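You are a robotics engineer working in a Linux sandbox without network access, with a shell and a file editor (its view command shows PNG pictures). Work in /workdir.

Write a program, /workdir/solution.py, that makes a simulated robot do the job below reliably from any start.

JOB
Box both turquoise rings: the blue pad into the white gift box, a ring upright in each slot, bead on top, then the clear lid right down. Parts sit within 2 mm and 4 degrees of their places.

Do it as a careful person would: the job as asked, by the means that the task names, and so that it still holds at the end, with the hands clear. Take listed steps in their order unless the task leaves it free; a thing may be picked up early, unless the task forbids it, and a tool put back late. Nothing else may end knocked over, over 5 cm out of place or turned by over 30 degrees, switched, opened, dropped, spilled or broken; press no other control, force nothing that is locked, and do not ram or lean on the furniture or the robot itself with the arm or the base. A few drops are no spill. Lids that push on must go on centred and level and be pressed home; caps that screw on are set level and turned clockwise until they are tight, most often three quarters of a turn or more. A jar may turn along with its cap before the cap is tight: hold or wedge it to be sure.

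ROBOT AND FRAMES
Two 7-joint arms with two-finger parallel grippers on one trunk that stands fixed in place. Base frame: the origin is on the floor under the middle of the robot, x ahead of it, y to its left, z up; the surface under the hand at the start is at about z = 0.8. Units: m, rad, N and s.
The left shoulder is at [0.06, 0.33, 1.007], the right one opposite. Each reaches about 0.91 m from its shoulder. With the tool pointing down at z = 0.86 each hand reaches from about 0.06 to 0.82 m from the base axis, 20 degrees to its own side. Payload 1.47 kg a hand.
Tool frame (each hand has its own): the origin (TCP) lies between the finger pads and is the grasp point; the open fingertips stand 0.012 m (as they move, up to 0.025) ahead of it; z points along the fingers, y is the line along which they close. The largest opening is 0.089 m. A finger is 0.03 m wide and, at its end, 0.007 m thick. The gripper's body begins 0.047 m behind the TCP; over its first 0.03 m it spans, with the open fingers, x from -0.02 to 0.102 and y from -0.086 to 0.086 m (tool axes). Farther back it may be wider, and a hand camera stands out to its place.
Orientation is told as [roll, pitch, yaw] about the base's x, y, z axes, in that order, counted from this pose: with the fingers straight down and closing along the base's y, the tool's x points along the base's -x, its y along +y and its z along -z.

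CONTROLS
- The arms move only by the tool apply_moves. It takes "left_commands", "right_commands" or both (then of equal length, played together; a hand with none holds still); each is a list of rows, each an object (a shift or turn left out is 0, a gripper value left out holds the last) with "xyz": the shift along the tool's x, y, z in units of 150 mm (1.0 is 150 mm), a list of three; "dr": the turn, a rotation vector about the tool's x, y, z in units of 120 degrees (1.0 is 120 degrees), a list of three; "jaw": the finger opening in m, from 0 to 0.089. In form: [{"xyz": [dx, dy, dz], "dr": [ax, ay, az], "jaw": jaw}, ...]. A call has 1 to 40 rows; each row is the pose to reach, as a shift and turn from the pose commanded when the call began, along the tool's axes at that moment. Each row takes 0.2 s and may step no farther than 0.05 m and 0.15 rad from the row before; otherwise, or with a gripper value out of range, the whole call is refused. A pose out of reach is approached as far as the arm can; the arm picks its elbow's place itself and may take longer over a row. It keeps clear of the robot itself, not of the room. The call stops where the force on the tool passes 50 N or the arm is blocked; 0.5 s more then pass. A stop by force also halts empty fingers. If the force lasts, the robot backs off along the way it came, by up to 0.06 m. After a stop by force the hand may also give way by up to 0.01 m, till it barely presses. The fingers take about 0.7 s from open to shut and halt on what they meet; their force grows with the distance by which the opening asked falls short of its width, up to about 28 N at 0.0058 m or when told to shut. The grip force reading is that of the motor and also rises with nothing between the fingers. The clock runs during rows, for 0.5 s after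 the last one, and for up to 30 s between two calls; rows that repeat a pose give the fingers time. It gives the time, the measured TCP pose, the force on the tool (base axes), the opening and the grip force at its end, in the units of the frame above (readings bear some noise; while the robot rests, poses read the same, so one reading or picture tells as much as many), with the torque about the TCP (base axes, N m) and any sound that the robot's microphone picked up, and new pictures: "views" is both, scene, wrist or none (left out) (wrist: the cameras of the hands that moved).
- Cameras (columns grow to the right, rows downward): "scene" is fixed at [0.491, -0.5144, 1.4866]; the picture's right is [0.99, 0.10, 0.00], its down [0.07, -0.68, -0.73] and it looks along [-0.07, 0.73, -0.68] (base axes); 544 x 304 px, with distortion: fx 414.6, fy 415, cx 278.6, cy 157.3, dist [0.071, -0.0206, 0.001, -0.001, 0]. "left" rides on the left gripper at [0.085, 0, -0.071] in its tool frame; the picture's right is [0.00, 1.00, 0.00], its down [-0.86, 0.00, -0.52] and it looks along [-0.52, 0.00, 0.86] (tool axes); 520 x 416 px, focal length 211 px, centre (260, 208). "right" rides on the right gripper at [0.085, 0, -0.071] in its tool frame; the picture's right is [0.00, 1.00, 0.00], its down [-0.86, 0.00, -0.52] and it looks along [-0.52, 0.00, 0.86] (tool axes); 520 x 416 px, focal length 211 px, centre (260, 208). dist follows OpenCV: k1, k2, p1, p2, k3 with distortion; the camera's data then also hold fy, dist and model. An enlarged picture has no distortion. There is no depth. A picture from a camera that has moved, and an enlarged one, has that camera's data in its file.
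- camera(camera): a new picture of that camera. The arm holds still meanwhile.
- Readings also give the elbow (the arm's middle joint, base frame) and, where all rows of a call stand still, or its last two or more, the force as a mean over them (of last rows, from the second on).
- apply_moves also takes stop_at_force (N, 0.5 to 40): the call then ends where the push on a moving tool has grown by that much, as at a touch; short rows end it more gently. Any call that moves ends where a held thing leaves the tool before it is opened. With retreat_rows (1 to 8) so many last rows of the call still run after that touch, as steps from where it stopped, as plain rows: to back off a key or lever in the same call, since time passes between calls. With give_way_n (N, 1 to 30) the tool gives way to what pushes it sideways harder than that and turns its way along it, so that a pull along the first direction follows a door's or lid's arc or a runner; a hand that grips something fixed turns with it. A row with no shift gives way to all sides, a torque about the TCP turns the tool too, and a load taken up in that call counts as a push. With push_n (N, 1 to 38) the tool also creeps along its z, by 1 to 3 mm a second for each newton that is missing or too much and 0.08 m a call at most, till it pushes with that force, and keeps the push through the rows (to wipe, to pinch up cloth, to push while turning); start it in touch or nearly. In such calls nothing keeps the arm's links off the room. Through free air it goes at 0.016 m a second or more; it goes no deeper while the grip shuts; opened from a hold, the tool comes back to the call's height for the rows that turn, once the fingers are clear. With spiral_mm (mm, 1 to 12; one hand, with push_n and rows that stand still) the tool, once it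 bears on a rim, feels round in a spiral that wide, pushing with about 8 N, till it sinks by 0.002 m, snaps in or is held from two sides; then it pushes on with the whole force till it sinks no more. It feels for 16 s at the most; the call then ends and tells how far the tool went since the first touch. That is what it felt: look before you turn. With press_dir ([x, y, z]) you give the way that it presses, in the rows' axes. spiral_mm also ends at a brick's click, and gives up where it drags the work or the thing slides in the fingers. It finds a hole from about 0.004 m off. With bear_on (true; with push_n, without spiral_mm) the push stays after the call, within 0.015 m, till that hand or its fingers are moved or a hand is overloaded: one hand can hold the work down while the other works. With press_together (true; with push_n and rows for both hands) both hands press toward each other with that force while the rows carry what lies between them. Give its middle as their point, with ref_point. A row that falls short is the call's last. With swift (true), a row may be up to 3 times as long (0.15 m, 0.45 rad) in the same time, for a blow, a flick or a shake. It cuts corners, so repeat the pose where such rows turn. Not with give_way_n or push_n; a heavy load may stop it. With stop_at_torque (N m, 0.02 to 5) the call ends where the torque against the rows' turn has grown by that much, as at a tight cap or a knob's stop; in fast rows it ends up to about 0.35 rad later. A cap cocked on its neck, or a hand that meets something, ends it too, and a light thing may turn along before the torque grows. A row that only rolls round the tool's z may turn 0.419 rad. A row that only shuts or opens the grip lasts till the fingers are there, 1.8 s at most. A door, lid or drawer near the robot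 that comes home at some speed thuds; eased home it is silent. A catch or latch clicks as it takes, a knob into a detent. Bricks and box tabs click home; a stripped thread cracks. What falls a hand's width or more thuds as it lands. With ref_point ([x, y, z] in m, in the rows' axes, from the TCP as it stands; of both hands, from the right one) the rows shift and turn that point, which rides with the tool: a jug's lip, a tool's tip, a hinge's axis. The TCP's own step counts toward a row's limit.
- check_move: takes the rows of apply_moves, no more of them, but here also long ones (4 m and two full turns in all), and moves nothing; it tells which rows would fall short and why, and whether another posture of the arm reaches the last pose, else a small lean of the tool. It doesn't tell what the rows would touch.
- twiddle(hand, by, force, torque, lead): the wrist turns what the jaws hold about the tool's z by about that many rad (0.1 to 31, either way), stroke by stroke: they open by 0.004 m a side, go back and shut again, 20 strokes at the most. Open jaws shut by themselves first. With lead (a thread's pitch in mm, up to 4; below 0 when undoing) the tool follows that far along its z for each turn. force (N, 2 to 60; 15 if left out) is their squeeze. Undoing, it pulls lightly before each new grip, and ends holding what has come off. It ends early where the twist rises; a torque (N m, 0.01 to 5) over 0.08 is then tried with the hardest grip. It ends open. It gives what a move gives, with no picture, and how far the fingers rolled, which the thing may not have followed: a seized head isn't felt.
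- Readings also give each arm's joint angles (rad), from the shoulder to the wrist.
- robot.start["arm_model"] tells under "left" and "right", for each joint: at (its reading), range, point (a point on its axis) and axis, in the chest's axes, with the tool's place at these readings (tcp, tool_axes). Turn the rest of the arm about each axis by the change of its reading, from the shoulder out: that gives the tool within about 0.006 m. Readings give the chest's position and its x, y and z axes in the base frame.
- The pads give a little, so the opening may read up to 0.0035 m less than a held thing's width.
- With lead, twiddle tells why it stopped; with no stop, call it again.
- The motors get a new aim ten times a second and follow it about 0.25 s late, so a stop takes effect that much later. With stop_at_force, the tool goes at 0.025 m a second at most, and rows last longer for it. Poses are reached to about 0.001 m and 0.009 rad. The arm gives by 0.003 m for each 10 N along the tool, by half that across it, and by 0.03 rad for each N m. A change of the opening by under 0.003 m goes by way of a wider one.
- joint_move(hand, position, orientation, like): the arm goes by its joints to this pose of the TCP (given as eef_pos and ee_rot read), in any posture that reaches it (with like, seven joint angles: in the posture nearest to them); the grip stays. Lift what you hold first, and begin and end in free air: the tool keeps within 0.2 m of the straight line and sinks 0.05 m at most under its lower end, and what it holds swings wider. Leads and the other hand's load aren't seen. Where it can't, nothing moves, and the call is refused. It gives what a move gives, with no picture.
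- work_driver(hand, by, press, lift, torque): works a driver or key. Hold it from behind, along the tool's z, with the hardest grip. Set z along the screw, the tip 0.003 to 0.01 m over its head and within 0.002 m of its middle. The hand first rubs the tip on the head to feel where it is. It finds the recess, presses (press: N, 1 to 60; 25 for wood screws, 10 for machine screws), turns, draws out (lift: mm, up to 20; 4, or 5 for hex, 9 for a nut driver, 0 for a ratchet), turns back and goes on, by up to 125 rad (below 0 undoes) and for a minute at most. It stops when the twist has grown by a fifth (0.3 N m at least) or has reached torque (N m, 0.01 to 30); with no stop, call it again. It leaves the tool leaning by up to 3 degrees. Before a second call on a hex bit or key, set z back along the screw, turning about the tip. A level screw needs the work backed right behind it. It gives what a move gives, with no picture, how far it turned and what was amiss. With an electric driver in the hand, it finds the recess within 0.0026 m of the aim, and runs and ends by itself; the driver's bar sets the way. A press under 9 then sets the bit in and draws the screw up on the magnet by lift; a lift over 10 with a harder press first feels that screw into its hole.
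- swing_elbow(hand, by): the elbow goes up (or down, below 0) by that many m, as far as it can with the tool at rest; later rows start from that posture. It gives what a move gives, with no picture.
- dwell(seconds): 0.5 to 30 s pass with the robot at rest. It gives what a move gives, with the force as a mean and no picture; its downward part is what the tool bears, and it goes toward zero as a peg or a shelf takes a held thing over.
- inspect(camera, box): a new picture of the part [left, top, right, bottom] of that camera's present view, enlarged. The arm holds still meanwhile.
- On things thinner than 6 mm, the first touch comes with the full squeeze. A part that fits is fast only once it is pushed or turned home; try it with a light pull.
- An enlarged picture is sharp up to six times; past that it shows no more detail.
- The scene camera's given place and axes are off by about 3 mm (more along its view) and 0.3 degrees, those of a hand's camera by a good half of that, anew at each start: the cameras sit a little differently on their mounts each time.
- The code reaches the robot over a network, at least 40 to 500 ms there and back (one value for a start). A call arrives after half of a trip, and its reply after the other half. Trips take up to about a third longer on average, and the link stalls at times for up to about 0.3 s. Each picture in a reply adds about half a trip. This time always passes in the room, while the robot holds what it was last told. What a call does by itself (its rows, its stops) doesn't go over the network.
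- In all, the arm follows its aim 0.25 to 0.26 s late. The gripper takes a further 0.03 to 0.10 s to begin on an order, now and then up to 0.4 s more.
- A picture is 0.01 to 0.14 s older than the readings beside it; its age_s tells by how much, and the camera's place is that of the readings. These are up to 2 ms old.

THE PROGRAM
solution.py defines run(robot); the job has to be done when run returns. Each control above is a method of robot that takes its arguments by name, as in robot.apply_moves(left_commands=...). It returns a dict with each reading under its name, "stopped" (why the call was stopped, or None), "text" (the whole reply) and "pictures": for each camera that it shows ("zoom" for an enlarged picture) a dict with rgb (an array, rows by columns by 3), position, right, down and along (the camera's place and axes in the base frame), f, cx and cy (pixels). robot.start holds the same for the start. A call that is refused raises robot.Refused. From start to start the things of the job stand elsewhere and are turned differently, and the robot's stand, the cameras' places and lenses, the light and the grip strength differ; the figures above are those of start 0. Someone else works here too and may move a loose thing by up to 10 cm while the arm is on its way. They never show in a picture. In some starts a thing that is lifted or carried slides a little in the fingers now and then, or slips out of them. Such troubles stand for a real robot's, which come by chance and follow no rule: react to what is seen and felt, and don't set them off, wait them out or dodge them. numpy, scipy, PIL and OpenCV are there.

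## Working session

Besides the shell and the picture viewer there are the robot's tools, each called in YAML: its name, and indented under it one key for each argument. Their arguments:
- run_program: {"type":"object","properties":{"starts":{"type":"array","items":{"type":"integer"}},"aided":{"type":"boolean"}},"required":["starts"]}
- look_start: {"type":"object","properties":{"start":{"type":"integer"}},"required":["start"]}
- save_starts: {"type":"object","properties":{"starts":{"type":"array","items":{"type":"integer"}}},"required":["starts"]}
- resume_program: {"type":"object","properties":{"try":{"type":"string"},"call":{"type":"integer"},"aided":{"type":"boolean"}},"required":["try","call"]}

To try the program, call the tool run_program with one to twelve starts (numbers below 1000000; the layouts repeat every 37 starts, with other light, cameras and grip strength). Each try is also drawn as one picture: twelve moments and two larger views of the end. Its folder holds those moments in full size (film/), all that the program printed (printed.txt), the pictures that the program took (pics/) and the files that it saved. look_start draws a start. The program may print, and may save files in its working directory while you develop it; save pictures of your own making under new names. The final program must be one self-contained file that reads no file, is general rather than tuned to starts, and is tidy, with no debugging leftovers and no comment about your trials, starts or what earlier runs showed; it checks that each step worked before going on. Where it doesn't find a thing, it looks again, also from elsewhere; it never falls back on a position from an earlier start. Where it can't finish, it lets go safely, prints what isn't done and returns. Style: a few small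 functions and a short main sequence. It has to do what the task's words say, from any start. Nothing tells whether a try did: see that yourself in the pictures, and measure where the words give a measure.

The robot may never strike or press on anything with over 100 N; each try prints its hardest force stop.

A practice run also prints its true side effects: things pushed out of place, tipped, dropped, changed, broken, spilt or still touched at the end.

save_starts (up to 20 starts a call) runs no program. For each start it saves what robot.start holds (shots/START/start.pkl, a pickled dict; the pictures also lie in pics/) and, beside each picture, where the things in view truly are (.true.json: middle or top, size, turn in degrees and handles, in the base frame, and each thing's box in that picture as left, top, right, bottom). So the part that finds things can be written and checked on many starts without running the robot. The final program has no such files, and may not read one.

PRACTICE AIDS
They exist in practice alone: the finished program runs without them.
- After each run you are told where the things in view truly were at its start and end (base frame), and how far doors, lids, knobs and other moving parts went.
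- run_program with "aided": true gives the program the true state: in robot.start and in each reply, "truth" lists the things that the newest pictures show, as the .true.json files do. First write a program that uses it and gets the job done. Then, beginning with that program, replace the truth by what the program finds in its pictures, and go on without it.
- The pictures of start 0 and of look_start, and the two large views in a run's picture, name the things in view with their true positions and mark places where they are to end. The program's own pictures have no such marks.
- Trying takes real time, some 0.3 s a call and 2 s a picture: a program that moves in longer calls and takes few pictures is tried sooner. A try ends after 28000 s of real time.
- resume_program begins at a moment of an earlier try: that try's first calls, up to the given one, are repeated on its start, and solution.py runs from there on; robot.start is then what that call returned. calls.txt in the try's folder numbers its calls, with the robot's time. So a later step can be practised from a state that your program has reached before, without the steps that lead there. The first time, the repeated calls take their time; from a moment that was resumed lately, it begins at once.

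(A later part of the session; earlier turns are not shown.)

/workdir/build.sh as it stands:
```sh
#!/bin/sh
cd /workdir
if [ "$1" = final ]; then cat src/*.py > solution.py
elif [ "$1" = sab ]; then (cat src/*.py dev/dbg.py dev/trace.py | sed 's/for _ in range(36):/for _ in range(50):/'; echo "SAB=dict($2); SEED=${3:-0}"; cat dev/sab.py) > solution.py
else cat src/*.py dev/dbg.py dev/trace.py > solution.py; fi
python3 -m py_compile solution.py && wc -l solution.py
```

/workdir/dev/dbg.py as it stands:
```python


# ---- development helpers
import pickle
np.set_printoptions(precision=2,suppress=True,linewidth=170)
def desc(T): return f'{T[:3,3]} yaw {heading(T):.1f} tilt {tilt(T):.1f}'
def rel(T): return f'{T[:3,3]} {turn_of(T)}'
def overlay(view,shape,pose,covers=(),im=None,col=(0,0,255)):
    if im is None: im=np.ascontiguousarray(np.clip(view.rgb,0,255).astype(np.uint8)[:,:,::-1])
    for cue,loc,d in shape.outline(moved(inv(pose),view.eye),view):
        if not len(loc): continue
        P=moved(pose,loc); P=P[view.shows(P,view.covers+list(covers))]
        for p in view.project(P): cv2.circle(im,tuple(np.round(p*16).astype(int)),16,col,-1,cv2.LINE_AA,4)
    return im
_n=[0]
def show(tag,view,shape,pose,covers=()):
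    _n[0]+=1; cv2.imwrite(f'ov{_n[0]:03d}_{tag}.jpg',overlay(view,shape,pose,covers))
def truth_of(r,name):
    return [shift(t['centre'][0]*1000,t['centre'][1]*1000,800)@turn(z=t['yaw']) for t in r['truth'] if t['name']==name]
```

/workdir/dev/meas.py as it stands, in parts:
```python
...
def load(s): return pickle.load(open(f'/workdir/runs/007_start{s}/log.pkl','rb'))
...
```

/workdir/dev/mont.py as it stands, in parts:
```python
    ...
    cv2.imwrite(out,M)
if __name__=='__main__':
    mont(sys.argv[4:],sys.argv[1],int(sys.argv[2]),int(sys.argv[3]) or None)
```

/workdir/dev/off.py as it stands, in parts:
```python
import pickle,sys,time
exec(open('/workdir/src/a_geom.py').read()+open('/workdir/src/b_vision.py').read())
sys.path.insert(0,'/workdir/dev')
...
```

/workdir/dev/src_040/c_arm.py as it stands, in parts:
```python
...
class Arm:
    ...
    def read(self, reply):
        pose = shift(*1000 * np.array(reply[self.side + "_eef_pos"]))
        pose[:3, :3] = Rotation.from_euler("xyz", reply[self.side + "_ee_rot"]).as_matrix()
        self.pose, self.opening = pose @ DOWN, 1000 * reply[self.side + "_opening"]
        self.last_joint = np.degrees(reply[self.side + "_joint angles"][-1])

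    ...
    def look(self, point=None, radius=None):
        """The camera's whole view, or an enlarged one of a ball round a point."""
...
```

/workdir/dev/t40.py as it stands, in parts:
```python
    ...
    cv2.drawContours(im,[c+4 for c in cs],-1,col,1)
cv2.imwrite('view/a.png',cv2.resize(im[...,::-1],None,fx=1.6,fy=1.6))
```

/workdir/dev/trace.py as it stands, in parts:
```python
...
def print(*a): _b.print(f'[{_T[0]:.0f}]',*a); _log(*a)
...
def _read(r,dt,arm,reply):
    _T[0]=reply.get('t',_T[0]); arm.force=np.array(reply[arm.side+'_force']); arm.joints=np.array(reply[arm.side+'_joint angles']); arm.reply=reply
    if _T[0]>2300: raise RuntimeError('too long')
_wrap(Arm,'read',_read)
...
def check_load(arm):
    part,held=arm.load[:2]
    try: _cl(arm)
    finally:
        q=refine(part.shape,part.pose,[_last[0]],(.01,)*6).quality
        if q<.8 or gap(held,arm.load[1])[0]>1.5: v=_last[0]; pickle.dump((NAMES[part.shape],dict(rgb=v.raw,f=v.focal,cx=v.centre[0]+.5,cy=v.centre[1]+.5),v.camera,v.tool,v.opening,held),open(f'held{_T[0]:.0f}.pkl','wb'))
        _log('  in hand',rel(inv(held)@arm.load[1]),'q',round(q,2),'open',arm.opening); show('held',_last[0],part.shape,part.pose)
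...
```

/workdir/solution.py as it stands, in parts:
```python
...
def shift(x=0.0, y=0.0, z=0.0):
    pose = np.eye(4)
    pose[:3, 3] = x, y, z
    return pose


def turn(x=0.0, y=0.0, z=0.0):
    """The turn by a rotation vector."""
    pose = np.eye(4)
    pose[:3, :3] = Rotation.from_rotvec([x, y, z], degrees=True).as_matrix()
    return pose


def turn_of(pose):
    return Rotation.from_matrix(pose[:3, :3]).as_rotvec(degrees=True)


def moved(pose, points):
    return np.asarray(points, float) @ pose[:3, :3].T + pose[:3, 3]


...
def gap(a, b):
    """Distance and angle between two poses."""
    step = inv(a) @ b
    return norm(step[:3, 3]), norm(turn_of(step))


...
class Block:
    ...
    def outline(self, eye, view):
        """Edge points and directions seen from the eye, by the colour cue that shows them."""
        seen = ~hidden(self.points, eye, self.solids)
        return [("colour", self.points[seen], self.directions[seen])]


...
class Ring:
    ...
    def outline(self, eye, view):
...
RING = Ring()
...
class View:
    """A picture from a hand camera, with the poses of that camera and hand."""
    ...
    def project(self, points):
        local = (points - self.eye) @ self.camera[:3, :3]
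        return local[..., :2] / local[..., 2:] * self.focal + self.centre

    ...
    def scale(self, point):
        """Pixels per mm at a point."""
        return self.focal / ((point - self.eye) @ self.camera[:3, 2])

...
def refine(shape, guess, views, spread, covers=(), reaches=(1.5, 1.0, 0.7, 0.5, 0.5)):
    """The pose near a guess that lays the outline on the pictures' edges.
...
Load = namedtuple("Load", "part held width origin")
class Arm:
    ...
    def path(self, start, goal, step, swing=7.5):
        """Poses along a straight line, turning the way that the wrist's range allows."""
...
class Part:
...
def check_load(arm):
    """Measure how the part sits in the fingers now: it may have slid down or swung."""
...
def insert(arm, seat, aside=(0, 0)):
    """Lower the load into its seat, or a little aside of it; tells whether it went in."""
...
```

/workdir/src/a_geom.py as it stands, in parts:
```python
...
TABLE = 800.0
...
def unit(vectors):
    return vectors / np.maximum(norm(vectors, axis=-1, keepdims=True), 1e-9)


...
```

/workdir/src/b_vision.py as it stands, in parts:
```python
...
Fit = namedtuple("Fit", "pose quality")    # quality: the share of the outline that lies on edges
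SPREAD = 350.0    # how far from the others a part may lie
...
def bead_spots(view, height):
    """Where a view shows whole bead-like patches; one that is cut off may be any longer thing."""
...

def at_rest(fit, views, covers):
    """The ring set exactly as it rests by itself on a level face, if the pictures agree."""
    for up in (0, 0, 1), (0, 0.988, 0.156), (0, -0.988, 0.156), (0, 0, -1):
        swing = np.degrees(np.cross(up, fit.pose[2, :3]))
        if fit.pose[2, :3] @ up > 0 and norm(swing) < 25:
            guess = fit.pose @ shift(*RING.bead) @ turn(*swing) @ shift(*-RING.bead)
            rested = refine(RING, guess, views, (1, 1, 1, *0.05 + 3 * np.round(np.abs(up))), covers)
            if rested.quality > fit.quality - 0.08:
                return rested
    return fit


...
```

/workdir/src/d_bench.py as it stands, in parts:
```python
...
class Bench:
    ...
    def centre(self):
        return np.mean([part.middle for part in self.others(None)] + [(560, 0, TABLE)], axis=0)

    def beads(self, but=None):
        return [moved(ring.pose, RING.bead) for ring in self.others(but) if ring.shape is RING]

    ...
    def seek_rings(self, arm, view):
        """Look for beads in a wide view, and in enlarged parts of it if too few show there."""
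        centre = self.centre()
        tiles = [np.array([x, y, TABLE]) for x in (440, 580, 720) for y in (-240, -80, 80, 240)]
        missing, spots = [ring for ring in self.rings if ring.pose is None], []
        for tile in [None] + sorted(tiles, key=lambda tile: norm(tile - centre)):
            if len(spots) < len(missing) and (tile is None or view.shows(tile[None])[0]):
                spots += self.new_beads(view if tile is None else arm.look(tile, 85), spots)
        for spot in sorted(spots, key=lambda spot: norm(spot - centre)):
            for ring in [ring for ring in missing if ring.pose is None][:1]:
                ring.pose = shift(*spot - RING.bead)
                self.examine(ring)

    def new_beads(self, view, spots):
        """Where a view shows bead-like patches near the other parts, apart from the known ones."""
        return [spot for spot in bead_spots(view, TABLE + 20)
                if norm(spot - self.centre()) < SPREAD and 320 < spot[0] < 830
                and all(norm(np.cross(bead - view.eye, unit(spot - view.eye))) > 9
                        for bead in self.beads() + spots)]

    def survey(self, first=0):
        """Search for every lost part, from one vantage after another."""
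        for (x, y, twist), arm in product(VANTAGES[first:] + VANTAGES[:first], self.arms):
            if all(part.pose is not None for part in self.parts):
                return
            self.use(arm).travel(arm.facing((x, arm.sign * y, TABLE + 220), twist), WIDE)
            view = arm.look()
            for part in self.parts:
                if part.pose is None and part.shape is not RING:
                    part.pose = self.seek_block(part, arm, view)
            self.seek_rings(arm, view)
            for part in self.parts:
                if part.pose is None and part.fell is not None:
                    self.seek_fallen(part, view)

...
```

```bash
cd /workdir && python3 - <<'E'
p='src/d_bench.py'; s=open(p).read()
a=s.index('    def new_beads('); b=s.index('    def survey(')
s=s[:a]+'''    def new_beads(self, arm, view, spots):
        """Where a view shows further beads near the other parts, and an enlarged one agrees."""
        found = [spot for spot in bead_spots(view, TABLE + 20)
                 if norm(spot - self.centre()) < SPREAD and 320 < spot[0] < 830
                 and all(norm(np.cross(bead - view.eye, unit(spot - view.eye))) > 9
                         for bead in self.beads() + spots)]
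        return [spot for spot in found
                if any(norm(seen - spot) < 8 for seen in bead_spots(arm.look(spot, 35), spot[2]))]

'''+s[b:]
s=s.replace("self.new_beads(view if tile is None else arm.look(tile, 85), spots)","self.new_beads(arm, view if tile is None else arm.look(tile, 85), spots)")
open(p,'w').write(s)
E
sed -i 's/_T\[0\]>2300/_T[0]>1000/' dev/trace.py; sed -i 's/if q<.8 or gap(held,arm.load\[1\])\[0\]>1.5: v=/if part.shape is RING or q<.8: v=/' dev/trace.py; ./build.sh; cat src/*.py | awk 'length>100'
```

```text
1688 solution.py
```

run_program:
  starts: [736,735,727,153,161]

```text
start 736: the program ran to its end; ended at 425 s after 303 calls; force stops 0; side effects: none; picture: runs/046_start736/film.png
truly, at the start (base frame, m): gift box middle [0.588, 0.121, 0.809], turned 118.0 degrees; slotted pad middle [0.606, 0.027, 0.81], turned -92.0 degrees; turquoise ring middle [0.475, -0.062, 0.813], turned 76.0 degrees; turquoise ring middle [0.548, -0.025, 0.813], turned 121.0 degrees; clear lid middle [0.577, -0.091, 0.817], turned -157.0 degrees; ring holder middle [0.47, 0.033, 0.809], turned -90.0 degrees; lamp shade middle [0.617, -0.443, 1.149], turned to 0.0 degrees (shut -40.0, open 40.0); drying cloth middle [0.551, 0.303, 0.801]; side nippers middle [0.477, -0.344, 0.806], turned 92.0 degrees; side nippers handle middle [0.514, -0.349, 0.806], turned to 25.0 degrees (shut 25.0, open 0.0)
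truly, at the end (base frame, m): gift box middle [0.592, 0.12, 0.809], turned 118.0 degrees; slotted pad middle [0.591, 0.12, 0.814], turned -62.0 degrees; turquoise ring middle [0.582, 0.116, 0.826], turned 118.0 degrees; turquoise ring middle [0.601, 0.125, 0.826], turned 117.0 degrees; clear lid middle [0.592, 0.12, 0.829], turned -62.0 degrees; side nippers middle [0.477, -0.344, 0.806], turned 92.0 degrees; side nippers handle middle [0.514, -0.349, 0.806], turned to 25.0 degrees (shut 25.0, open 0.0); lamp shade middle [0.617, -0.443, 1.149], turned to 0.0 degrees (shut -40.0, open 40.0); drying cloth middle [0.551, 0.303, 0.801]; ring holder middle [0.47, 0.033, 0.809], turned -90.0 degrees; crimping pliers middle [0.548, -0.538, 0.805], turned 10.0 degrees; round-nose pliers handle middle [0.674, -0.349, 0.806], turned to 18.3 degrees (shut 18.0, open 0.0); crimping pliers handle middle [0.547, -0.567, 0.805], turned to 15.8 degrees (shut 16.0, open 0.0); round-nose pliers middle [0.704, -0.324, 0.805], turned -32.0 degrees; flat-nose pliers middle [0.689, -0.432, 0.805], turned -6.0 degrees; flat-nose pliers handle middle [0.676, -0.463, 0.806], turned to 13.4 degrees (shut 13.0, open 0.0)
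truly, parts that move: lamp shade turns from -40 (shut) to 40 (open) degrees: 0 at the start, 0 to 0 on the way, 0 at the end; side nippers handle turns from 25 (shut) to 0 (open) degrees: 25 at the start, 25 to 25 on the way, 25 at the end; round-nose pliers handle turns from 18 (shut) to 0 (open) degrees: 18.3 at the start, 18.3 to 18.3 on the way, 18.3 at the end; crimping pliers handle turns from 16 (shut) to 0 (open) degrees: 15.8 at the start, 15.8 to 15.8 on the way, 15.8 at the end; flat-nose pliers handle turns from 13 (shut) to 0 (open) degrees: 13.4 at the start, 13.4 to 13.4 on the way, 13.4 at the end
[424] Both rings are boxed.

start 735: the program ran to its end; ended at 508 s after 362 calls; force stops 0; side effects: none; picture: runs/046_start735/film.png
truly, at the start (base frame, m): gift box middle [0.675, -0.071, 0.809], turned -46.0 degrees; slotted pad middle [0.509, 0.053, 0.81], turned -116.0 degrees; turquoise ring middle [0.45, -0.038, 0.82], turned -95.0 degrees; turquoise ring middle [0.576, -0.046, 0.813], turned -51.0 degrees; clear lid middle [0.625, -0.197, 0.817], turned -92.0 degrees; ring holder middle [0.471, -0.04, 0.809], turned -95.0 degrees; drying cloth middle [0.551, 0.253, 0.801]; side nippers middle [0.476, -0.394, 0.806], turned 92.0 degrees; side nippers handle middle [0.514, -0.399, 0.806], turned to 25.0 degrees (shut 25.0, open 0.0); lamp shade middle [0.617, -0.493, 1.149], turned to 0.0 degrees (shut -40.0, open 40.0); round-nose pliers middle [0.704, -0.374, 0.805], turned -32.0 degrees; round-nose pliers handle middle [0.674, -0.4, 0.806], turned to 18.3 degrees (shut 18.0, open 0.0); buffing block middle [0.796, -0.114, 0.824]; flat-nose pliers middle [0.689, -0.482, 0.805], turned -6.0 degrees
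truly, at the end (base frame, m): gift box middle [0.676, -0.069, 0.809], turned -44.0 degrees; slotted pad middle [0.676, -0.069, 0.814], turned -134.0 degrees; turquoise ring middle [0.668, -0.062, 0.826], turned 46.0 degrees; turquoise ring middle [0.684, -0.076, 0.826], turned -134.0 degrees; clear lid middle [0.676, -0.069, 0.829], turned -134.0 degrees; side nippers middle [0.476, -0.394, 0.806], turned 92.0 degrees; side nippers handle middle [0.514, -0.399, 0.806], turned to 25.0 degrees (shut 25.0, open 0.0); drying cloth middle [0.551, 0.253, 0.801]; lamp shade middle [0.617, -0.493, 1.149], turned to 0.0 degrees (shut -40.0, open 40.0); ring holder middle [0.471, -0.04, 0.809], turned -95.0 degrees; round-nose pliers handle middle [0.674, -0.4, 0.806], turned to 18.3 degrees (shut 18.0, open 0.0); crimping pliers middle [0.548, -0.588, 0.805], turned 10.0 degrees; round-nose pliers middle [0.704, -0.374, 0.805], turned -32.0 degrees; flat-nose pliers middle [0.689, -0.482, 0.805], turned -6.0 degrees; crimping pliers handle middle [0.546, -0.618, 0.805], turned to 15.8 degrees (shut 16.0, open 0.0)
truly, parts that move: side nippers handle turns from 25 (shut) to 0 (open) degrees: 25 at the start, 25 to 25 on the way, 25 at the end; lamp shade turns from -40 (shut) to 40 (open) degrees: 0 at the start, 0 to 0 on the way, 0 at the end; round-nose pliers handle turns from 18 (shut) to 0 (open) degrees: 18.3 at the start, 18.3 to 18.3 on the way, 18.3 at the end; crimping pliers handle turns from 16 (shut) to 0 (open) degrees: 15.8 at the start, 15.8 to 15.8 on the way, 15.8 at the end; flat-nose pliers handle turns from 13 (shut) to 0 (open) degrees: 13.4 at the start, 13.4 to 13.4 on the way, 13.4 at the end
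[309] Trouble: the second ring would not go into its place
[508] Both rings are boxed.

start 727: the program ran to its end; ended at 585 s after 334 calls; force stops 0; side effects: none; picture: runs/046_start727/film.png
truly, at the start (base frame, m): gift box middle [0.675, -0.056, 0.809], turned -97.0 degrees; slotted pad middle [0.576, 0.105, 0.81], turned 77.0 degrees; turquoise ring middle [0.51, 0.071, 0.813], turned -161.0 degrees; turquoise ring middle [0.609, -0.027, 0.804], turned -82.0 degrees; clear lid middle [0.505, -0.192, 0.817], turned 27.0 degrees; drying cloth middle [0.601, 0.253, 0.801]; ring holder middle [0.561, -0.046, 0.809], turned -110.0 degrees; side nippers middle [0.526, -0.394, 0.806], turned 92.0 degrees; side nippers handle middle [0.564, -0.399, 0.806], turned to 25.0 degrees (shut 25.0, open 0.0)
truly, at the end (base frame, m): gift box middle [0.677, -0.056, 0.809], turned -97.0 degrees; slotted pad middle [0.677, -0.056, 0.814], turned -7.0 degrees; turquoise ring middle [0.677, -0.045, 0.826], turned 173.0 degrees; turquoise ring middle [0.675, -0.066, 0.826], turned -7.0 degrees; clear lid middle [0.677, -0.056, 0.829], turned 83.0 degrees; side nippers middle [0.526, -0.394, 0.806], turned 92.0 degrees; side nippers handle middle [0.564, -0.399, 0.806], turned to 25.0 degrees (shut 25.0, open 0.0); drying cloth middle [0.601, 0.253, 0.801]; lamp shade middle [0.667, -0.493, 1.149], turned to 0.0 degrees (shut -40.0, open 40.0); ring holder middle [0.561, -0.048, 0.809], turned -113.0 degrees; crimping pliers middle [0.598, -0.588, 0.805], turned 10.0 degrees; round-nose pliers handle middle [0.724, -0.4, 0.806], turned to 18.3 degrees (shut 18.0, open 0.0)
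truly, parts that move: side nippers handle turns from 25 (shut) to 0 (open) degrees: 25 at the start, 25 to 25 on the way, 25 at the end; round-nose pliers handle turns from 18 (shut) to 0 (open) degrees: 18.3 at the start, 18.3 to 18.3 on the way, 18.3 at the end; lamp shade turns from -40 (shut) to 40 (open) degrees: 0 at the start, 0 to 0 on the way, 0 at the end
[585] Both rings are boxed.

start 153: the program ran to its end; ended at 625 s after 363 calls; force stops 0; side effects: none; picture: runs/046_start153/film.png
truly, at the start (base frame, m): gift box middle [0.667, 0.033, 0.809], turned 179.0 degrees; slotted pad middle [0.452, 0.058, 0.81], turned 99.0 degrees; turquoise ring middle [0.416, -0.106, 0.813], turned -130.0 degrees; turquoise ring middle [0.513, -0.006, 0.813], turned 175.0 degrees; clear lid middle [0.449, -0.176, 0.817], turned 169.0 degrees; lamp shade middle [0.617, -0.493, 1.149], turned to 0.0 degrees (shut -40.0, open 40.0); side nippers middle [0.476, -0.394, 0.806], turned 92.0 degrees; side nippers handle middle [0.514, -0.399, 0.806], turned to 25.0 degrees (shut 25.0, open 0.0); ring holder middle [0.496, -0.027, 0.809], turned -100.0 degrees; drying cloth middle [0.551, 0.253, 0.801]; round-nose pliers handle middle [0.674, -0.4, 0.806], turned to 18.3 degrees (shut 18.0, open 0.0); round-nose pliers middle [0.704, -0.374, 0.805], turned -32.0 degrees
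truly, at the end (base frame, m): gift box middle [0.667, 0.034, 0.809], turned 179.0 degrees; slotted pad middle [0.667, 0.034, 0.814], turned 0.0 degrees; turquoise ring middle [0.667, 0.044, 0.826], turned 180.0 degrees; turquoise ring middle [0.667, 0.023, 0.826], turned -179.0 degrees; clear lid middle [0.667, 0.034, 0.829], turned 89.0 degrees; side nippers middle [0.476, -0.394, 0.806], turned 92.0 degrees; side nippers handle middle [0.514, -0.399, 0.806], turned to 25.0 degrees (shut 25.0, open 0.0); drying cloth middle [0.551, 0.253, 0.801]; ring holder middle [0.496, -0.026, 0.809], turned -102.0 degrees; round-nose pliers handle middle [0.674, -0.4, 0.806], turned to 18.3 degrees (shut 18.0, open 0.0); round-nose pliers middle [0.704, -0.374, 0.805], turned -32.0 degrees; flat-nose pliers middle [0.689, -0.482, 0.805], turned -6.0 degrees; crimping pliers handle middle [0.546, -0.618, 0.805], turned to 15.8 degrees (shut 16.0, open 0.0)
truly, parts that move: lamp shade turns from -40 (shut) to 40 (open) degrees: 0 at the start, 0 to 0 on the way, 0 at the end; side nippers handle turns from 25 (shut) to 0 (open) degrees: 25 at the start, 25 to 25 on the way, 25 at the end; round-nose pliers handle turns from 18 (shut) to 0 (open) degrees: 18.3 at the start, 18.3 to 18.3 on the way, 18.3 at the end; flat-nose pliers handle turns from 13 (shut) to 0 (open) degrees: 13.4 at the start, 13.4 to 13.4 on the way, 13.4 at the end; crimping pliers handle turns from 16 (shut) to 0 (open) degrees: 15.8 at the start, 15.8 to 15.8 on the way, 15.8 at the end
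[159] Trouble: the first ring has slipped out of the fingers
[625] Both rings are boxed.

start 161: the program ran to its end; ended at 418 s after 277 calls; force stops 0; side effects: none; picture: runs/046_start161/film.png
truly, at the start (base frame, m): gift box middle [0.711, -0.082, 0.809], turned -120.0 degrees; slotted pad middle [0.559, 0.072, 0.81], turned 56.0 degrees; turquoise ring middle [0.575, -0.076, 0.813], turned -79.0 degrees; turquoise ring middle [0.697, 0.099, 0.813], turned -76.0 degrees; clear lid middle [0.736, -0.17, 0.817], turned -177.0 degrees; side nippers middle [0.576, -0.394, 0.806], turned 92.0 degrees; side nippers handle middle [0.614, -0.399, 0.806], turned to 25.0 degrees (shut 25.0, open 0.0); ring holder middle [0.57, -0.017, 0.809], turned -90.0 degrees; lamp shade middle [0.717, -0.493, 1.149], turned to 0.0 degrees (shut -40.0, open 40.0); drying cloth middle [0.651, 0.253, 0.801]
truly, at the end (base frame, m): gift box middle [0.712, -0.083, 0.809], turned -119.0 degrees; slotted pad middle [0.712, -0.083, 0.814], turned -29.0 degrees; turquoise ring middle [0.707, -0.092, 0.826], turned -30.0 degrees; turquoise ring middle [0.717, -0.074, 0.826], turned -29.0 degrees; clear lid middle [0.712, -0.083, 0.829], turned -119.0 degrees; side nippers middle [0.576, -0.394, 0.806], turned 92.0 degrees; side nippers handle middle [0.614, -0.399, 0.806], turned to 25.0 degrees (shut 25.0, open 0.0); drying cloth middle [0.651, 0.253, 0.801]; lamp shade middle [0.717, -0.493, 1.149], turned to 0.0 degrees (shut -40.0, open 40.0); ring holder middle [0.57, -0.017, 0.809], turned -90.0 degrees
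truly, parts that move: side nippers handle turns from 25 (shut) to 0 (open) degrees: 25 at the start, 25 to 25 on the way, 25 at the end; lamp shade turns from -40 (shut) to 40 (open) degrees: 0 at the start, 0 to 0 on the way, 0 at the end; round-nose pliers handle turns from 18 (shut) to 0 (open) degrees: 18.3 at the start, 18.3 to 18.3 on the way, 18.3 at the end
[417] Both rings are boxed.
```

```bash
cd /workdir; ./build.sh final; sh dev/sum2.sh runs/046_*
```

```text
1590 solution.py
== runs/046_start153
[88] pad>box l w45 gc0 l4/3:
[141] first>pad l w15 gc55 l3/22: DROP [159]g has slipped out of the fingers;
[242] second>pad l w11 gc0 l5/5:
[324] first>ring holder r w15 gc23 l51/30: s6.7 s6.6 s1.9
[443] first>pad l w11 gc3 l3/9: hand(0.8 0.3 0.8|1 0 -3 q0.91)
[548] lid>box l w58 gc0 l3/3: hand(0.3 -0.0 -3.9|-0 -0 0 q0.98) s2.2 [625] Both rings are boxed.
== runs/046_start161
[148] pad>box r w45 gc0 l3/3: hand(0.1 -0.6 -2.4|-0 -0 1 q0.86)
[205] first>pad r w11 gc0 l9/10: s2.4
[263] second>pad l w11 gc3 l24/24:
[352] lid>box r w58 gc0 l12/12: [417] Both rings are boxed.
== runs/046_start727
[105] pad>box r w45 gc0 l4/4: hand(0.2 -0.2 -5.4|-1 -1 -0 q0.89)
[162] first>None r w15 gc21 l3/4: s1.6
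[223] first>ring holder r w15 gc27 l51/30: s6.0 s6.0 s6.3 s2.5
[359] first>pad r w11 gc0 l4/4: s2.0
[417] second>pad r w11 gc0 l4/4: s2.2
[514] lid>box r w58 gc0 l3/3: [585] Both rings are boxed.
== runs/046_start735
[76] pad>box r w45 gc0 l3/3:
[127] first>pad r w11 gc0 l5/4:
[178] second>pad r w11 gc0 l4/4: s12.7 s12.5 s11.5 s12.1 hand(-0.0 -1.2 0.1|-6 0 -2 q0.92) s9.3 s12.1 [309]ring would not go into its place; s12.4
[368] second>pad r w15 gc27 l61/20: s1.6
[448] lid>box r w58 gc0 l4/3: s2.1 [508] Both rings are boxed.
== runs/046_start736
[71] pad>box l w45 gc0 l0/0: hand(-0.1 0.1 -7.4|0 0 -0 q0.99)
[114] first>pad l w11 gc0 l0/0: hand(-0.4 -1.8 -0.2|-7 0 1 q0.9) s10.9 NS(-0.5 0.0 0.1|-0 -0 -5)
[184] first>pad l w11 gc0 l0/0: s2.3
[228] second>pad l w11 gc0 l0/0: hand(1.0 0.1 0.9|0 0 0 q0.81) s1.6 NS(-0.3 0.6 0.6|-0 -0 5)
[284] first>pad l w11 gc0 l0/0: hand(0.2 0.0 -0.2|0 0 -4 q0.9) s2.8
[362] lid>box l w58 gc0 l4/3: hand(0.5 -0.0 -3.8|-0 -1 -0 q0.9) s6.8 [424] Both rings are boxed.
```

```bash
cd /workdir && awk -F'[][]' '$2>=176 && $2<=345' runs/046_start735/trace.txt | grep -v -E "joints|wind|settle" | cut -c1-150 | grep -v -E "feel.*\] $" | head -60; ls runs/046_start735/ | grep -E "held" | tr '\n' ' '
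```

```text
[178]   fit pad [674.9  -70.25 803.39] yaw 43.4 tilt 0.5 q 0.79 2 c0.82 0.5s ov19
[178]   fit ring [682.84 -77.48 822.13] yaw 43.3 tilt 0.0 [682.84 -77.48 834.93] q 0.98 0.5s
[178] SEATED first ring [ 0.8  -0.26  0.44] [-0.   -0.   -0.12]
[178] ROUTE second ring right to pad cost 17.2 w 11 gc 0.0 open 19 ['(tw131 ln4 st405)', '(tw160 ln4 st573)'] 0.1s
[196]  took second ring 11.4
[202]   in hand [-0.24 -0.28  0.18] [-0.04 -0.04 -0.1 ] q 0.81 open 11.4
[202]   fit pad [675.64 -70.2  803.93] yaw 43.7 tilt 0.3 q 1.0 1 c0.82 0.0s ov24
[213]    feel [ 0.47  0.51 12.68] F [-0.2  0.   0.9] stop
[213]    insert False aside (0, 0) drop 0 w 11
[218]   in hand [-0.04 -0.37  0.04] [-2.1  -0.06 -1.54] q 0.85 open 11.4
[218]   fit pad [676.18 -69.62 804.13] yaw 43.7 tilt 0.4 q 0.89 1 c0.76 0.3s ov26
[230]    feel [-0.62  0.09 12.52] F [-0.2  0.7  0.6] stop
[230]    insert False aside (0, 0) drop 0 w 11
[235]   in hand [-0.03 -0.56 -0.03] [-1.89 -0.08 -1.7 ] q 0.92 open 10.8
[235]   fit pad [675.93 -69.49 804.62] yaw 43.8 tilt 0.6 q 0.97 1 c0.80 0.0s ov28
[253]    feel [ 0.03  0.24 11.53] F [-1.3 -1.   1.2] stop
[253]    insert False aside (0, 1.2) drop 0 w 11
[258]   in hand [-0.18 -0.04  0.1 ] [ 0.13 -0.03  0.07] q 0.77 open 10.8
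[258]   fit pad [675.82 -69.65 804.45] yaw 43.7 tilt 0.5 q 0.9 1 c0.80 0.3s ov30
[270]    feel [ 0.01 -0.69 12.09] F [-0.8 -0.2  0.7] stop
[270]    insert False aside (0, -1.2) drop 0 w 11
[275]   in hand [-0.03 -1.16  0.05] [-5.62  0.38 -1.5 ] q 0.92 open 10.8
[275]   fit pad [676.04 -69.61 804.15] yaw 43.7 tilt 0.5 q 0.91 1 c0.80 0.0s ov32
[289]    feel [ 0.23 -0.21  9.32] F [ 0.4  0.1 -1. ] stop
[289]    insert False aside (0, 2.6) drop 0 w 11
[294]   in hand [-0.02 -0.05  0.03] [-0.02 -0.05  0.06] q 0.91 open 10.8
[294]   fit pad [676.15 -68.51 804.46] yaw 46.7 tilt 0.6 q 0.96 1 c0.80 0.0s ov34
[309]    feel [ 0.33 -0.51 12.14] F [-0.4  0.1  1.4] stop
[309]    insert False aside (0, -2.6) drop 0 w 11
[309] Trouble: the second ring would not go into its place
[325]    feel [ 0.13 -0.22 12.37] F [ 0.2 -0.4  0.1] stop
[325]    insert False aside (0, 0) drop 0.0 w 11
[338]   fit box [675.75 -69.07 800.27] yaw 46.3 tilt 0.0 q 0.79 2 c0.74 0.3s ov35
[338]   fit pad [675.88 -69.14 804.02] yaw 46.8 tilt 0.4 q 0.88 2 c0.81 0.6s ov36
[338] SEATED pad [ 0.04 -0.15 -0.06] [-0.2  -0.39  0.57]
held152.pkl held202.pkl held218.pkl held235.pkl held258.pkl held275.pkl held294.pkl held402.pkl ov012_held.jpg ov017_held.jpg ov023_held.jpg ov025_held.jpg ov027_held.jpg ov029_held.jpg ov031_held.jpg ov033_held.jpg ov044_held.jpg ov054_held.jpg 
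```

```bash
cd /workdir && cat > dev/t42.py <<'E'
import sys,pickle,cv2,numpy as np
sys.path.insert(0,'/workdir')
from solution import *
ims=[]
for f in sys.argv[1:]:
    name,pic,cam,tool,op,held=pickle.load(open(f,'rb'))
    v=View(pic,cam,tool,op); pose=tool@held
    im=pic['rgb'].copy()
    for cue,loc,d in RING.outline(moved(inv(pose),v.eye),v):
        for p in v.project(moved(pose,loc)): cv2.circle(im,tuple(np.round(p).astype(int).tolist()),1,(255,0,255),-1)
    c=v.project(moved(pose,RING.middle)).astype(int)
    im=im[max(0,c[1]-170):c[1]+170,c[0]-110:c[0]+110]
    im=cv2.resize(im,(330,510)); cv2.putText(im,f.split('/')[-1],(3,14),0,.5,(255,0,0),1); ims.append(im)
while len(ims)%4: ims.append(0*ims[0])
cv2.imwrite('view/a.png',np.vstack([np.hstack(ims[i:i+4]) for i in range(0,len(ims),4)])[...,::-1])
E
python3 dev/t42.py runs/046_start735/held{152,202,218,235,258,275,294}.pkl $(ls runs/046_start736/held1[34]*.pkl | head -1)
```

```text
(no output)
```

View /workdir/view/a.png

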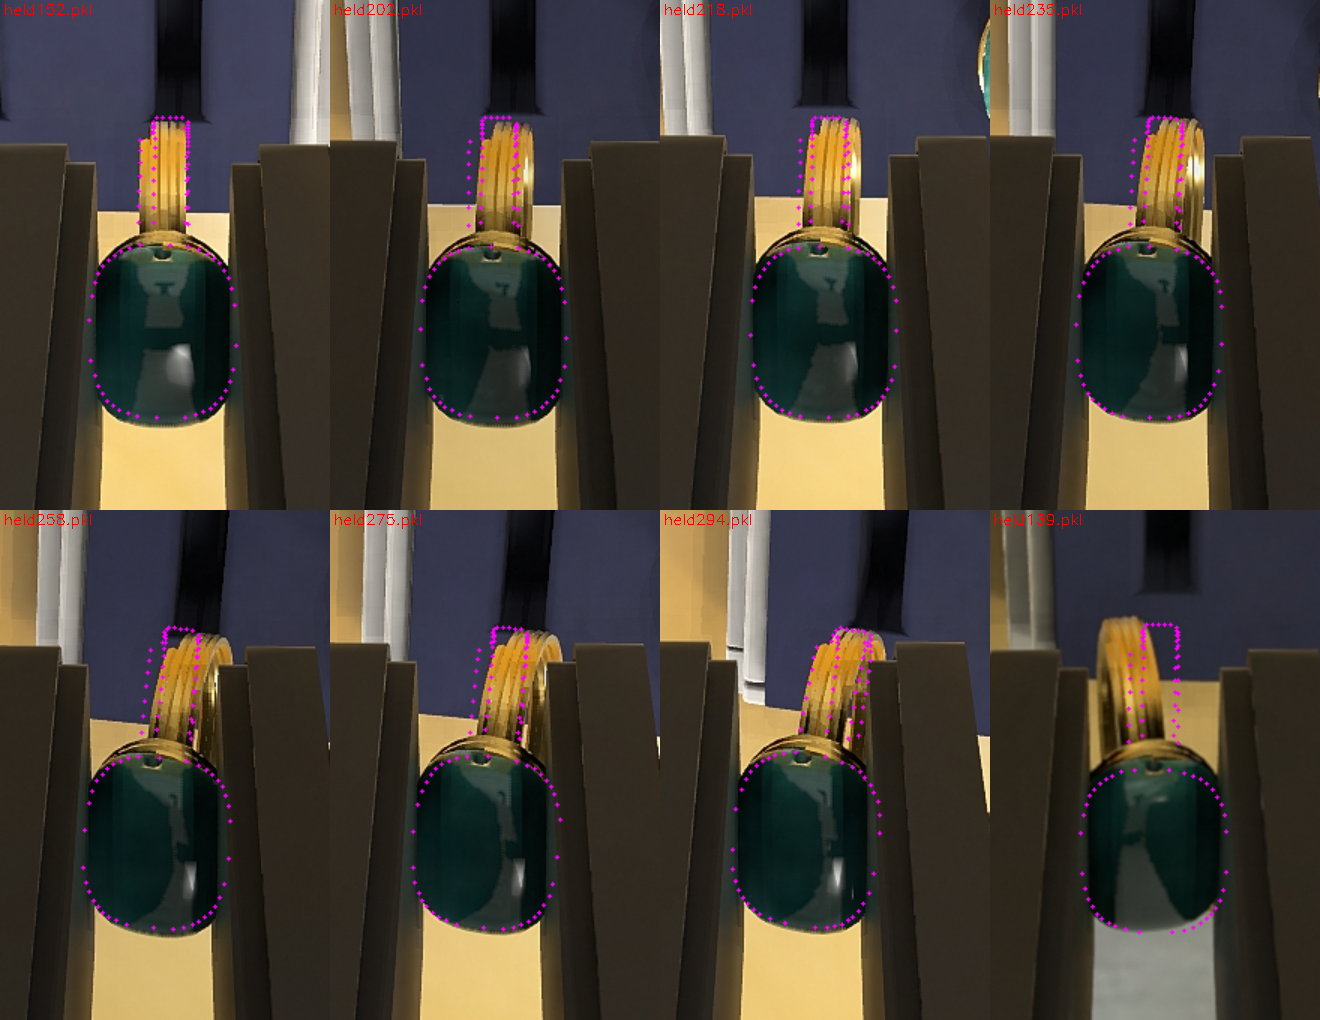

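```bash
cd /workdir && ls runs/*/held*.pkl | wc -l; nproc; cat > dev/t43.py <<'E'
import sys,pickle,cv2,glob,time,numpy as np
sys.path.insert(0,'/workdir')
from solution import *
from multiprocessing import Pool
cv2.setNumThreads(1)
def band_contrast(pose, view):
    line, _, half = RING.band(24)
    sections = np.stack([line + a * half[:, :1] * unit(line) + b * half[:, 1:] * [0, 1, 0]
                         for a, b in product((0.9, -0.9), repeat=2)], 1)
    pixels = view.project(moved(pose, sections)).round().astype(np.int32)
    band = np.zeros(view.rgb.shape[:2], np.uint8)
    for pair in zip(pixels, pixels[1:]):
        cv2.fillConvexPoly(band, cv2.convexHull(np.vstack(pair)), 1)
    size = 1 + 2 * int(view.scale(pose[:3, 3]))
    rim = cv2.dilate(band, np.ones((size, size))) - band
    return cv2.mean(view.cue("blue"), rim)[0] - cv2.mean(view.cue("blue"), band)[0]
class A:
    def look(s,*a): return s.v
    def holds(s,w): return True
def job(f):
    name,pic,cam,tool,op,held=pickle.load(open(f,'rb'))
    if name!='ring': return
    v=View(pic,cam,tool,op); a=A(); a.v=v; a.pose=tool; p=Part('r',RING); a.load=Load(p,held,11,None)
    try: check_load(a)
    except Trouble: pass
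    old=p.pose; t=time.time()
    S=list(product(np.arange(-24,25,1.5),np.arange(-9,10,1.5)))
    P=[old@shift(*RING.bead)@turn(x=x,z=z)@shift(*-RING.bead) for x,z in S]
    c=np.array([band_contrast(q,v) for q in P]); k=np.argmax(c-0.004*np.abs(S).sum(1))
    c0=band_contrast(old,v)
    return dict(f=f,op=op,old=old,new=P[k],s=S[k],c0=c0,c=c[k],t=time.time()-t,q0=refine(RING,old,[v],(.01,)*6).quality,q1=refine(RING,P[k],[v],(.01,)*6).quality)
if __name__=='__main__':
    F=sorted(glob.glob('runs/0[234]*/held*.pkl'))
    with Pool(4) as P: R=[r for r in P.map(job,F) if r]
    pickle.dump(R,open('/tmp/R.pkl','wb'))
    print(len(R),np.mean([r['t'] for r in R]))
    for r in R:
        if r['op']<13: print(r['f'][5:].replace('start','').replace('held','').replace('.pkl',''),'%g %g c%.2f>%.2f q%.2f>%.2f'%(*r['s'],r['c0'],r['c'],r['q0'],r['q1']),end=' | ')
E
OMP_NUM_THREADS=1 OPENBLAS_NUM_THREADS=1 python3 dev/t43.py | cut -c1-7000
```

```text
169
2
127 0.4323692134046179
021_57/237 1.5 3 c0.66>0.68 q0.85>0.84 | 023_12/465 0 1.5 c0.73>0.73 q0.92>0.90 | 023_12/476 -6 6 c0.41>0.55 q0.74>0.77 | 024_3/1599 6 0 c-0.20>0.13 q0.69>0.71 | 024_3/1623 -21 0 c-0.18>0.11 q0.71>0.52 | 024_3/1649 -19.5 0 c-0.15>0.12 q0.63>0.52 | 024_3/1669 -21 0 c-0.17>0.13 q0.61>0.47 | 024_3/1693 18 0 c-0.11>0.12 q0.55>0.64 | 024_3/1718 18 0 c-0.11>0.13 q0.57>0.61 | 024_3/897 -18 -9 c0.00>0.24 q0.96>0.78 | 026_30/246 3 0 c0.35>0.50 q0.69>0.73 | 026_30/352 -1.5 0 c0.49>0.50 q0.79>0.69 | 026_30/378 0 0 c0.45>0.45 q0.77>0.77 | 026_74/648 1.5 4.5 c0.48>0.61 q0.90>0.76 | 027_35/1020 3 -3 c0.58>0.67 q0.92>0.93 | 027_35/716 0 0 c0.61>0.61 q0.87>0.87 | 027_42/156 0 0 c0.65>0.65 q0.73>0.73 | 027_42/288 0 0 c0.57>0.57 q0.92>0.92 | 027_42/502 1.5 3 c0.51>0.57 q0.92>0.88 | 027_42/527 3 6 c0.47>0.59 q0.78>0.72 | 027_42/954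 0 0 c0.49>0.49 q0.92>0.92 | 027_55/277 3 3 c0.59>0.65 q0.89>0.86 | 028_105/273 0 0 c0.42>0.42 q0.92>0.92 | 028_107/164 -1.5 -1.5 c0.54>0.57 q0.63>0.53 | 028_32/238 0 0 c0.66>0.66 q0.86>0.86 | 029_105/228 3 6 c0.52>0.69 q0.96>0.91 | 029_116/200 -4.5 -9 c0.09>0.41 q0.60>0.61 | 029_116/223 -4.5 -9 c0.12>0.41 q0.59>0.61 | 029_116/245 -1.5 -9 c0.18>0.41 q0.52>0.58 | 029_119/1114 -3 -3 c0.47>0.54 q0.90>0.93 | 029_119/230 0 1.5 c0.65>0.66 q0.91>0.88 | 030_105/180 0 0 c0.67>0.67 q0.93>0.93 | 030_112/296 3 3 c0.40>0.51 q0.79>0.65 | 030_112/321 3 4.5 c0.42>0.55 q0.75>0.66 | 030_112/340 3 4.5 c0.45>0.56 q0.78>0.66 | 030_112/396 -1.5 -1.5 c0.48>0.52 q0.89>0.89 | 030_118/462 -1.5 0 c0.19>0.27 q0.87>0.84 | 030_118/481 -3 0 c0.12>0.25 q0.79>0.81 | 030_118/503 -1.5 -4.5 c0.08>0.17 q0.85>0.82 | 030_118/529 -16.5 -1.5 c0.07>0.18 q0.77>0.83 | 033_135/537 0 0 c0.36>0.36 q0.91>0.91 | 046_153/270 1.5 3 c0.45>0.48 q0.87>0.82 | 046_153/475 3 3 c0.58>0.65 q0.91>0.86 | 046_161/227 0 0 c0.39>0.39 q0.85>0.85 | 046_161/290 0 0 c0.54>0.54 q0.87>0.87 | 046_727/385 0 0 c0.47>0.47 q0.93>0.93 | 046_727/447 1.5 3 c0.45>0.46 q0.88>0.82 | 046_735/152 0 0 c0.66>0.66 q0.86>0.86 | 046_735/202 -3 0 c0.50>0.64 q0.81>0.90 | 046_735/218 -1.5 1.5 c0.58>0.65 q0.85>0.91 | 046_735/235 -3 4.5 c0.55>0.60 q0.92>0.92 | 046_735/258 -6 1.5 c0.40>0.55 q0.77>0.94 | 046_735/275 0 1.5 c0.51>0.54 q0.92>0.94 | 046_735/294 0 1.5 c0.54>0.56 q0.91>0.88 | 046_736/139 -3 -3 c0.47>0.58 q0.90>0.93 | 046_736/154 -3 -4.5 c0.48>0.59 q0.87>0.90 | 046_736/203 0 1.5 c0.57>0.60 q0.80>0.87 | 046_736/248 0 0 c0.59>0.59 q0.81>0.81 | 046_736/302 1.5 1.5 c0.56>0.58 q0.90>0.84 | 
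```

```bash
cd /workdir && cat > dev/t44.py <<'E'
import sys,pickle,cv2,numpy as np
sys.path.insert(0,'/workdir')
from solution import *
R=pickle.load(open('/tmp/R.pkl','rb'))
key=lambda r:r['f'][5:].replace('start','').replace('held','').replace('.pkl','')
ims=[]
for k in sys.argv[1:]:
    r=next(r for r in R if key(r)==k)
    name,pic,cam,tool,op,held=pickle.load(open(r['f'],'rb'))
    v=View(pic,cam,tool,op); c=v.project(moved(r['new'],(0,0,2))).astype(int); o=np.maximum(c-(73,110),0)
    im=cv2.resize(pic['rgb'][o[1]:o[1]+220,o[0]:o[0]+146],(219,330))
    for pose,col in((r['old'],(255,0,255)),(r['new'],(0,255,0))):
        for cue,loc,d in RING.outline(moved(inv(pose),v.eye),v)[1:]:
            for p in v.project(moved(pose,loc)): cv2.circle(im,tuple(np.round((p-o+.5)*1.5-.5).astype(int).tolist()),1,col,-1)
    cv2.putText(im,k,(3,324),0,.5,(255,60,60),1); ims.append(im)
while len(ims)%6: ims.append(0*ims[0])
cv2.imwrite('view/a.png',np.vstack([np.hstack(ims[i:i+6]) for i in range(0,len(ims),6)])[...,::-1])
E
python3 dev/t44.py 023_12/476 024_3/1623 024_3/897 026_74/648 027_42/527 029_105/228 029_116/200 030_112/321 030_118/481 030_118/529 046_153/475 046_735/202 046_735/235 046_735/258 046_736/139 046_736/154 026_30/246 028_107/164
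```

```text
(no output)
```

View /workdir/view/a.png

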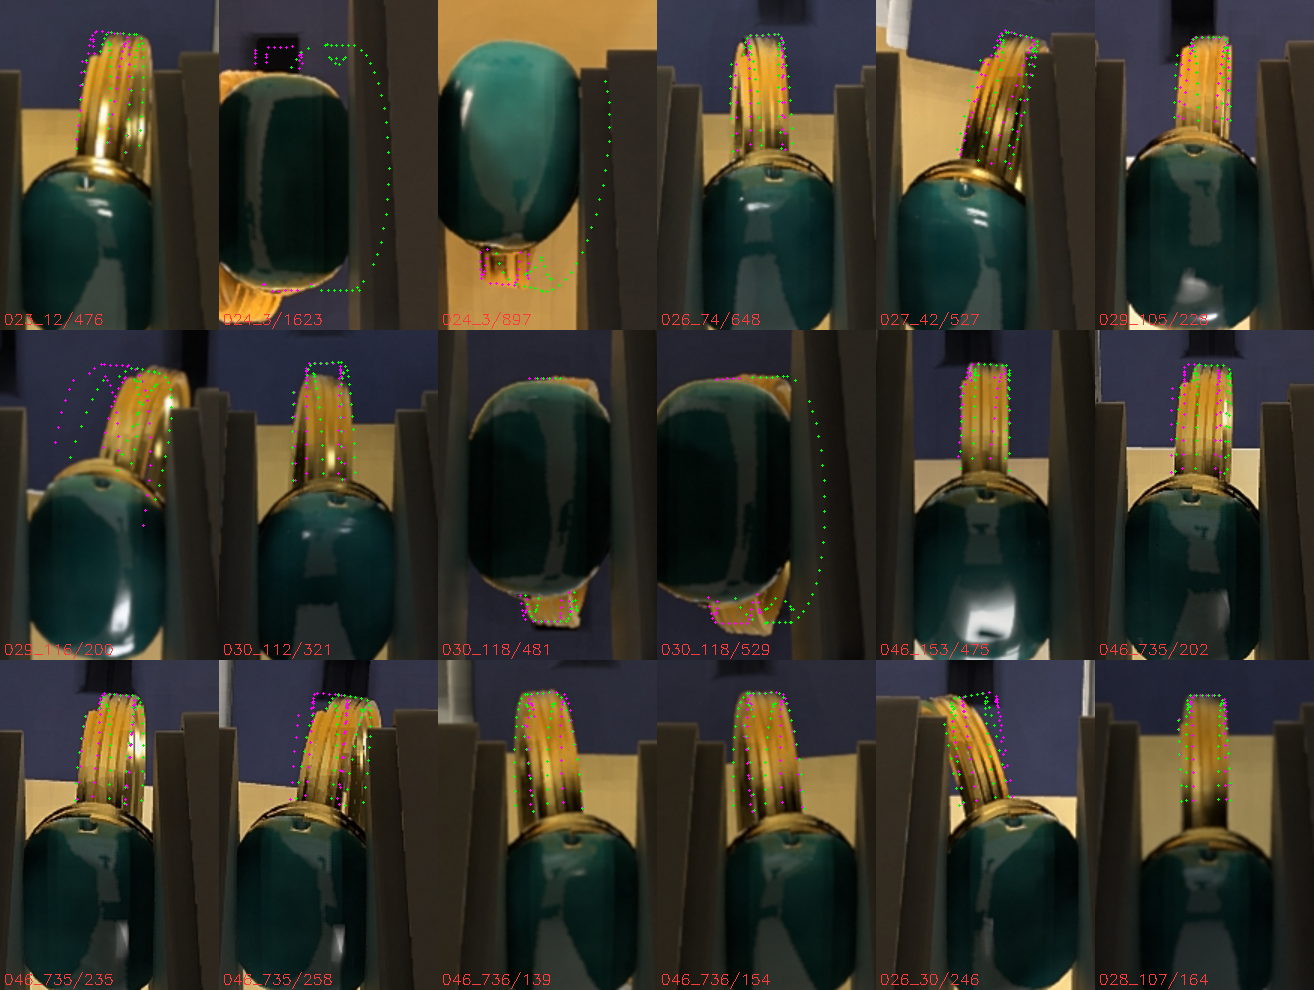

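```bash
cd /workdir && python3 - <<'E'
p='src/b_vision.py'; s=open(p).read()
s=s.replace('''def at_rest(fit, views, covers):''','''def band_contrast(pose, view):
    """How much more golden a view is within the band's silhouette than just around it."""
    line, _, half = RING.band(24)
    sections = np.stack([line + out * half[:, :1] * unit(line) + side * half[:, 1:] * [0, 1, 0]
                         for out, side in product((0.9, -0.9), repeat=2)], 1)
    pixels = view.project(moved(pose, sections)).round().astype(np.int32)
    band = np.zeros(view.rgb.shape[:2], np.uint8)
    for pair in zip(pixels, pixels[1:]):
        cv2.fillConvexPoly(band, cv2.convexHull(np.vstack(pair)), 1)
    size = 3 + 2 * int(view.scale(pose[:3, 3]))
    around = cv2.dilate(band, np.ones((size, size))) - band
    return cv2.mean(view.cue("blue"), around)[0] - cv2.mean(view.cue("blue"), band)[0]


def with_swing(fit, view):
    """A ring's fit, corrected for a sideways swing: edge-on, inner wires pass for its outline."""
    swung = [fit.pose @ shift(*RING.bead) @ turn(x=x, z=z) @ shift(*-RING.bead)
             for x, z in product(np.arange(-12, 13, 1.5), range(-12, 13, 2))]
    guess = max(swung, key=lambda pose: band_contrast(pose, view) - gap(pose, fit.pose)[1] / 200)
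    other = refine(RING, guess, [view], (0.5,) * 6, reaches=(0.5, 0.5))
    clearer = band_contrast(other.pose, view) > max(0.3, band_contrast(fit.pose, view) + 0.04)
    return other if clearer and other.quality >= fit.quality else fit


def at_rest(fit, views, covers):''')
open(p,'w').write(s)
E
./build.sh final
cat > dev/t45.py <<'E'
import sys,pickle,cv2,glob,time,numpy as np
sys.path.insert(0,'/workdir')
from solution import *
R=[r for r in pickle.load(open('/tmp/R.pkl','rb')) if r['op']<13]; K=[]
for r in R:
    name,pic,cam,tool,op,held=pickle.load(open(r['f'],'rb')); v=View(pic,cam,tool,op)
    f=with_swing(Fit(r['old'],r['q0']),v); r['new']=f.pose; d=inv(r['old'])@f.pose
    k=r['f'][5:].replace('start','').replace('held','').replace('.pkl','')
    if gap(r['old'],f.pose)[1]>.01: K.append(k); print(k,turn_of(d).round(1),'foot',(moved(d,(0,0,-9.8))+(0,0,9.8)).round(1),'q%.2f>%.2f'%(r['q0'],f.quality),'c%.2f>%.2f'%(band_contrast(r['old'],v),band_contrast(f.pose,v)))
pickle.dump(R,open('/tmp/R.pkl','wb')); open('/tmp/K','w').write(' '.join(K[-18:])); print(len(K),'of',len(R))
E
python3 dev/t45.py; python3 dev/t44.py $(cat /tmp/K)
```

```text
1614 solution.py
023_12/476 [-6.   0.1  5.9] foot [ 0.1 -2.3  0.1] q0.74>0.86 c0.42>0.56
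026_30/246 [ 3.1 -0.  -0. ] foot [-0.   1.3  0.1] q0.69>0.73 c0.37>0.51
027_35/1020 [ 3.1  0.1 -4. ] foot [0.  1.2 0. ] q0.92>0.95 c0.58>0.67
029_116/200 [ -5.9  -0.  -12. ] foot [-0.3 -2.4  0.1] q0.60>0.67 c0.11>0.52
029_116/223 [ -4.4  -0.  -12. ] foot [-0.2 -1.9  0. ] q0.59>0.60 c0.13>0.50
029_119/1114 [-3.  -0.  -3.9] foot [-0.  -1.2  0.1] q0.90>0.94 c0.48>0.54
046_735/202 [-3.2 -0.  -0. ] foot [-0.  -1.2  0.1] q0.81>0.91 c0.52>0.65
046_735/218 [-1.6  0.   2. ] foot [ 0.  -0.6 -0. ] q0.85>0.89 c0.60>0.66
046_735/258 [-6.1 -0.   2. ] foot [ 0.  -2.5  0.1] q0.77>0.95 c0.40>0.56
9 of 59
```

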